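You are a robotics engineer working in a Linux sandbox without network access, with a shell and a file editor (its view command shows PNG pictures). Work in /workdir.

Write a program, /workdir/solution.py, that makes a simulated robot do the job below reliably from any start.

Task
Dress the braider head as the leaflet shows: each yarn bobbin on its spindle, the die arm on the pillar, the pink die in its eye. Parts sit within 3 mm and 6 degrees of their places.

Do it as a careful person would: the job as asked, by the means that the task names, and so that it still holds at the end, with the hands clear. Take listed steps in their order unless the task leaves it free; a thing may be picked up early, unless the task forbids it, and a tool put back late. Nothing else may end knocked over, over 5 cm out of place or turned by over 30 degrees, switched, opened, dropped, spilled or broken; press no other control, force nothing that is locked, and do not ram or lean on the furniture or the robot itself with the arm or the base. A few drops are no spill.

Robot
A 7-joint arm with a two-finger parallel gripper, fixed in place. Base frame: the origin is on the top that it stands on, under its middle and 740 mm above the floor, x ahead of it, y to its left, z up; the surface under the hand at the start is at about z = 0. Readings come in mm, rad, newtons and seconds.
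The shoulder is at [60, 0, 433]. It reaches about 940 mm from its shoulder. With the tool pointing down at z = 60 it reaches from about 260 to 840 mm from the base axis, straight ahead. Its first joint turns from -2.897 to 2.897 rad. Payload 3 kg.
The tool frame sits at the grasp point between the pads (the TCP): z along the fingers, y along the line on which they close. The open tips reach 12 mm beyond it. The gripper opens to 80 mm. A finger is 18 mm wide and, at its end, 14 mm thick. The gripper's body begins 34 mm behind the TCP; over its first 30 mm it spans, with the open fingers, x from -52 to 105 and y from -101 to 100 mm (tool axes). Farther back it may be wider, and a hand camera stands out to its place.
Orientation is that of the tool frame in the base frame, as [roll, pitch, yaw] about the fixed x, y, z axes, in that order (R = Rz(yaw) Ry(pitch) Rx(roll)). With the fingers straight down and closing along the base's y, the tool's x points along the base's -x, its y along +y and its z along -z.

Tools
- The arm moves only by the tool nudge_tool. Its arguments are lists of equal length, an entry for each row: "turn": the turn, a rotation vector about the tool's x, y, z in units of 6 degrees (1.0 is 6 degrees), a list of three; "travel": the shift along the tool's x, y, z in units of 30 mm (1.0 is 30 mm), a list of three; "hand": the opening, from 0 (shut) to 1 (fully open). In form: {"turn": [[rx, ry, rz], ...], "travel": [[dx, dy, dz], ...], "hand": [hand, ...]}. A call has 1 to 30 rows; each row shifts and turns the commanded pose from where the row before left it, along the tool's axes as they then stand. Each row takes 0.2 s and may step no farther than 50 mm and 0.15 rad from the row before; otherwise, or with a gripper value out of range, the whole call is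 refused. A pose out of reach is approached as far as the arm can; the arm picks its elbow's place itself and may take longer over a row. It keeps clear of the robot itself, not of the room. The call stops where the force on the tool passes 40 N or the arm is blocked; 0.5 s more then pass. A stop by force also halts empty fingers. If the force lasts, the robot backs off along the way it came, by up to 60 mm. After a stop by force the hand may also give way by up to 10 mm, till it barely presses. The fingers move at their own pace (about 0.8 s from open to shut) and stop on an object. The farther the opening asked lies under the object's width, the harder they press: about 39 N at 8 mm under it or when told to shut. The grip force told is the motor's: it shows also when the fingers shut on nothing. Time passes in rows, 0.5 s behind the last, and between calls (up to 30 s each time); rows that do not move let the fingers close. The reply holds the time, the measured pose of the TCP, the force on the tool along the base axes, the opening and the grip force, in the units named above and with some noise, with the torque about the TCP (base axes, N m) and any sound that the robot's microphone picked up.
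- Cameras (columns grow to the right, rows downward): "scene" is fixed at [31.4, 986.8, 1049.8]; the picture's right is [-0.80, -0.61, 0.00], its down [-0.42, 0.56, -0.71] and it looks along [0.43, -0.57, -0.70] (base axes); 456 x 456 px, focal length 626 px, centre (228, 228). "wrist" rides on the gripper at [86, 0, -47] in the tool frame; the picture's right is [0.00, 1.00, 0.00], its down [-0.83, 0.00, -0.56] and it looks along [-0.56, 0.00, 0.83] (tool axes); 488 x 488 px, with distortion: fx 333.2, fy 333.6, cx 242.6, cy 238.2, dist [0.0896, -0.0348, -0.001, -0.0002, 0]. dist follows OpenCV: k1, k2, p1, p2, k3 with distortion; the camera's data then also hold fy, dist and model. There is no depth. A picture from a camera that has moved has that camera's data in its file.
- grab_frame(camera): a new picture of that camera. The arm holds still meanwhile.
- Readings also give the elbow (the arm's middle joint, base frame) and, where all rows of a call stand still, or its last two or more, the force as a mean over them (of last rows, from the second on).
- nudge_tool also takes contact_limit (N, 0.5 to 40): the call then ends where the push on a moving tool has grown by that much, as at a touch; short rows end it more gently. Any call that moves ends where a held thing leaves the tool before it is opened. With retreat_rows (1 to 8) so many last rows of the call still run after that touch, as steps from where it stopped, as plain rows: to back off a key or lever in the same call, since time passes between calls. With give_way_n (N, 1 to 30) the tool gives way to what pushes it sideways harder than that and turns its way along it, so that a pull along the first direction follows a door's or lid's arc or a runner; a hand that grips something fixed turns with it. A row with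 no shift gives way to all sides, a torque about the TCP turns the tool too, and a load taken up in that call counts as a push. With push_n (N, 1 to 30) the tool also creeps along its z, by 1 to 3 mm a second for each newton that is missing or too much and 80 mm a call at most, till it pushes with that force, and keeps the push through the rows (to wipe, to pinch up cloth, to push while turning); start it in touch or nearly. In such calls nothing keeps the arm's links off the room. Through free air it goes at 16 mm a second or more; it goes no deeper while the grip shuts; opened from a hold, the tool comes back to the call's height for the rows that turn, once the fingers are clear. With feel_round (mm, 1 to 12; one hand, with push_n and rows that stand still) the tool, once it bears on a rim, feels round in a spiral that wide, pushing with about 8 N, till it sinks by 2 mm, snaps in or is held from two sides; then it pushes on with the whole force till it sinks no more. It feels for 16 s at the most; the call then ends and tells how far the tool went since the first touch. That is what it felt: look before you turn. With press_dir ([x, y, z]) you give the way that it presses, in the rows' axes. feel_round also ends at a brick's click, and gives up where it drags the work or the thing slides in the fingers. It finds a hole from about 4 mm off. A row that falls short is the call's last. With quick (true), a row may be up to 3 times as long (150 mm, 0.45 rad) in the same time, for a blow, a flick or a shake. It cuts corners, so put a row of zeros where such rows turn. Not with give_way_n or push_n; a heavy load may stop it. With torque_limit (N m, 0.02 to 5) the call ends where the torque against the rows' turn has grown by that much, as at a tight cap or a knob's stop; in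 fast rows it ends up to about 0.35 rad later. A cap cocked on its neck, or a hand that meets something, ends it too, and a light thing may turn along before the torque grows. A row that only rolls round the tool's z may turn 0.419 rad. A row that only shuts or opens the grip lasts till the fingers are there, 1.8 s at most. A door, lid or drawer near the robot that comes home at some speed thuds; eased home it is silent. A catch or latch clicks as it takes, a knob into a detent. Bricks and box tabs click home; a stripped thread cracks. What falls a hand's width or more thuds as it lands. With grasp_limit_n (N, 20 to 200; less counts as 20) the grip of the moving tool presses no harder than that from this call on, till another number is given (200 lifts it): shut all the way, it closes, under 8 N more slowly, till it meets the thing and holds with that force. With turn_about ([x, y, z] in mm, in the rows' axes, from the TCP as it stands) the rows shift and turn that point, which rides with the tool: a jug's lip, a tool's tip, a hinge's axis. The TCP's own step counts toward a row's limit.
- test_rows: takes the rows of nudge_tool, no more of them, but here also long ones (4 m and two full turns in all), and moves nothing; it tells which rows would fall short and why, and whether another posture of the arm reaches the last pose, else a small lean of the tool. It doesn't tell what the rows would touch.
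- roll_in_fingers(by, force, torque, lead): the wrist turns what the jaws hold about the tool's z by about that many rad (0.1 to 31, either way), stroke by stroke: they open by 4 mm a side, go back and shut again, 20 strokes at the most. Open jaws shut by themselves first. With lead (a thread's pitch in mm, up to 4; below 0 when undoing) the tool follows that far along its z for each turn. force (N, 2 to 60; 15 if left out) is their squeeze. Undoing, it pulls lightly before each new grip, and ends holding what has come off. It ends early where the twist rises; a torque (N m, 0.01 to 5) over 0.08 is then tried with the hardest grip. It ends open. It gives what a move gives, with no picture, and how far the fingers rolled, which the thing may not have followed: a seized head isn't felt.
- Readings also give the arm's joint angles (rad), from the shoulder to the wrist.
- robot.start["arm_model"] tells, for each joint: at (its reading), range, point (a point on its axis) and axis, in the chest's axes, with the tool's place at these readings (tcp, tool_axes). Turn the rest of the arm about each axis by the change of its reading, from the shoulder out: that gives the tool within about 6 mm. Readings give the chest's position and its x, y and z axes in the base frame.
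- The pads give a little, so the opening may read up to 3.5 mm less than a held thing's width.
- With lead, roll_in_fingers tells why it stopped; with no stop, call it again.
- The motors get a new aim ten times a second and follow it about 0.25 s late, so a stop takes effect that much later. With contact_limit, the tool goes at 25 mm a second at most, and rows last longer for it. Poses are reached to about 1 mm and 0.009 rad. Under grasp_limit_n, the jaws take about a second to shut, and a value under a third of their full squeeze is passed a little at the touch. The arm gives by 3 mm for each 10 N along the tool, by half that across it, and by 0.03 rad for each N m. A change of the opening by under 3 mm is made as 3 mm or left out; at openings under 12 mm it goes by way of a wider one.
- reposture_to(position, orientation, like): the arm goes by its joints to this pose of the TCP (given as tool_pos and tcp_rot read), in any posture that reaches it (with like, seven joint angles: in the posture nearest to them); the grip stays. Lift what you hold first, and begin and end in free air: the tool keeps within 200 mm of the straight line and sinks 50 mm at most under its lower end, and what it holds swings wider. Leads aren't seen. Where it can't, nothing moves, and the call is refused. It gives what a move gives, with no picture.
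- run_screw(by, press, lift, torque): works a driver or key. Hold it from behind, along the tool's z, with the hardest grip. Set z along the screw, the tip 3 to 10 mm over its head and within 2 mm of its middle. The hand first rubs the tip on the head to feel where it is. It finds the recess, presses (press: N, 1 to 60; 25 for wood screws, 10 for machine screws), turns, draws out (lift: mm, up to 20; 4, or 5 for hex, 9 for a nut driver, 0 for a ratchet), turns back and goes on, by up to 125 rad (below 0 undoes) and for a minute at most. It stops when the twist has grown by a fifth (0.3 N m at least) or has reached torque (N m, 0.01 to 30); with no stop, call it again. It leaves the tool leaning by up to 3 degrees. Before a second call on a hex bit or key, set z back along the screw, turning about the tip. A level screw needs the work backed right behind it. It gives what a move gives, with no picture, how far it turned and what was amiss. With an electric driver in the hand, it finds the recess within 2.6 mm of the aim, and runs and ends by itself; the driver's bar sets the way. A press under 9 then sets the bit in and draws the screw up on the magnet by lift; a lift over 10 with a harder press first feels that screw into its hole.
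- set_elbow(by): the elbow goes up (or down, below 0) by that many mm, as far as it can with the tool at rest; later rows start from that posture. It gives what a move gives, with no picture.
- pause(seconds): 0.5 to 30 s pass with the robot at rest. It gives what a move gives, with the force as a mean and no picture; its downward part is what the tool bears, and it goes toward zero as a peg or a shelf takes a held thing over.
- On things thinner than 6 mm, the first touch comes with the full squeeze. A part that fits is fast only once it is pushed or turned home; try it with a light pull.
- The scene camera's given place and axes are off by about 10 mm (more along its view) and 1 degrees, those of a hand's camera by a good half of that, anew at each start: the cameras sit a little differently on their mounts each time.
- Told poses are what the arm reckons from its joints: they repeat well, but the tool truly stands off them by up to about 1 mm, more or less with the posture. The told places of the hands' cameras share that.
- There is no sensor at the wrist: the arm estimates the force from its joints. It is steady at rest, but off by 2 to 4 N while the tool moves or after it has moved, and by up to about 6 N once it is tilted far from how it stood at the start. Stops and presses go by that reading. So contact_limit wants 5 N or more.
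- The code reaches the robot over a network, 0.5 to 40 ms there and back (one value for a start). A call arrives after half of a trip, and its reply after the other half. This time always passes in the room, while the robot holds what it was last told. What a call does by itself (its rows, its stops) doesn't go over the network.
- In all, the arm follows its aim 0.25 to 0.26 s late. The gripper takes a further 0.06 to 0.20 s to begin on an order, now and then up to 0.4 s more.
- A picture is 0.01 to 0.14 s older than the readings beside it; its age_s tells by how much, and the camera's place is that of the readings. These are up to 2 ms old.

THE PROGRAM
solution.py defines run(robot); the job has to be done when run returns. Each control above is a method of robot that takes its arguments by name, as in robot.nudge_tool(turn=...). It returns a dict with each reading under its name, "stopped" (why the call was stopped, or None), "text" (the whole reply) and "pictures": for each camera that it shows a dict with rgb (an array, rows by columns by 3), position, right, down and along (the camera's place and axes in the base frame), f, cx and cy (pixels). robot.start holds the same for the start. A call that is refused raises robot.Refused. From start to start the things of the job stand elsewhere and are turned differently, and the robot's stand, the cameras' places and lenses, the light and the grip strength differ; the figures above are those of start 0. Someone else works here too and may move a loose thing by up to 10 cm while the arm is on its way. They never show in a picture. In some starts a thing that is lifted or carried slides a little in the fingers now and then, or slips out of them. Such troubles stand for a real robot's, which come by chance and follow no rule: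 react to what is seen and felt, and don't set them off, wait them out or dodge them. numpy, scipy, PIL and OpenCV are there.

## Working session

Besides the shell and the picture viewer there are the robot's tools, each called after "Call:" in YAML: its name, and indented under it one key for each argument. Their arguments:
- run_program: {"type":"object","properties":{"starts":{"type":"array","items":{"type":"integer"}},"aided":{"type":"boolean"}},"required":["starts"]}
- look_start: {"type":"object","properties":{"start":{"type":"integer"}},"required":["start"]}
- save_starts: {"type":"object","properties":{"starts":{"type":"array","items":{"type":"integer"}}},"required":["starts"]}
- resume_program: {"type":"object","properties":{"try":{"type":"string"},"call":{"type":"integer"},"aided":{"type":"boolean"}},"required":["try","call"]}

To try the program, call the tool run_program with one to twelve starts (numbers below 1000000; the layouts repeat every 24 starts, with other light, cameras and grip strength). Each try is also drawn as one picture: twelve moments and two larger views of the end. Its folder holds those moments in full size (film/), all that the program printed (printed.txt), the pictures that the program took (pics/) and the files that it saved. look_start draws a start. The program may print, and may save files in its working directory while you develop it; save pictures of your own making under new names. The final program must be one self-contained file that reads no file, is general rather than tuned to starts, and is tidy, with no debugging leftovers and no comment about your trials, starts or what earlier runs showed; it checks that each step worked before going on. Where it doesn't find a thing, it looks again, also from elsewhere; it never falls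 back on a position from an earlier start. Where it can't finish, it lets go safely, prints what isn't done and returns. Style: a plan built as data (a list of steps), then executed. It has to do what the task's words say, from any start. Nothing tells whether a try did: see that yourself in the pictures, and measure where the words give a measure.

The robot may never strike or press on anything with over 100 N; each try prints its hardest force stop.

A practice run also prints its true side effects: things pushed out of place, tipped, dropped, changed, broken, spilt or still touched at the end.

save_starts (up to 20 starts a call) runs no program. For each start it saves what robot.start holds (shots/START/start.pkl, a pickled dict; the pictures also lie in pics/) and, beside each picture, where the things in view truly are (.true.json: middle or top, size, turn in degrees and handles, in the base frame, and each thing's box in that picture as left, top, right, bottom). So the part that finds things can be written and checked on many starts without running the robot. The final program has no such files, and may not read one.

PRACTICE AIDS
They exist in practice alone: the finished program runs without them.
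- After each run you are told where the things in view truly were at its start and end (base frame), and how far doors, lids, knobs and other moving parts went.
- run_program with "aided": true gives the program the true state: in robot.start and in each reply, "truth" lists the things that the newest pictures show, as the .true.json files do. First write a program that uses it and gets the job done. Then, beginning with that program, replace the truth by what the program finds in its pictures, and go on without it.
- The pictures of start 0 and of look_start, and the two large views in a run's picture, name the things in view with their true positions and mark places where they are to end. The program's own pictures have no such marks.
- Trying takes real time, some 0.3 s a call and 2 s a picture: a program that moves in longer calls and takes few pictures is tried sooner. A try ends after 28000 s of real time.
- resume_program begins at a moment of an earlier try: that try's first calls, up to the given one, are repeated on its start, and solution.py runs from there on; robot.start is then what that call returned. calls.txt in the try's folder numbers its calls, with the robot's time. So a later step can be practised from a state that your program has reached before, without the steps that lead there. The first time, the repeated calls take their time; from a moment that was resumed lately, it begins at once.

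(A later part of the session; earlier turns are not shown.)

View /tmp/b.png

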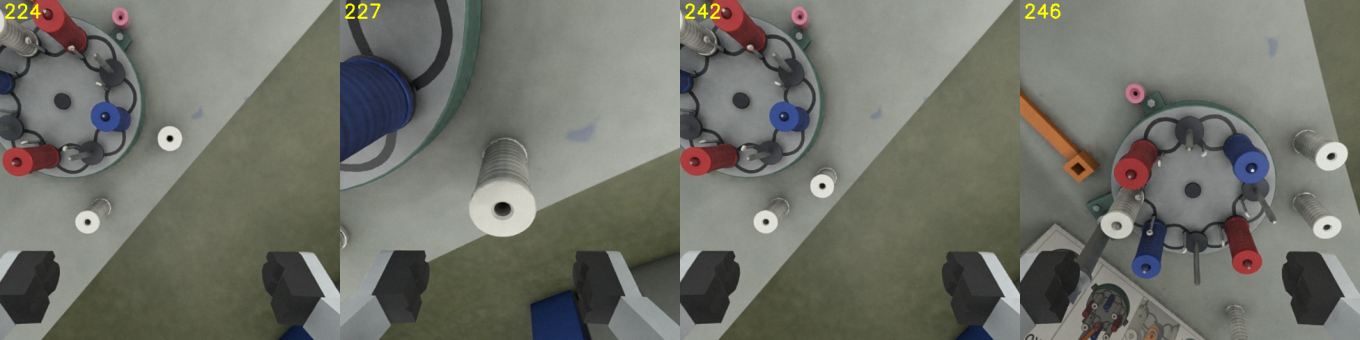

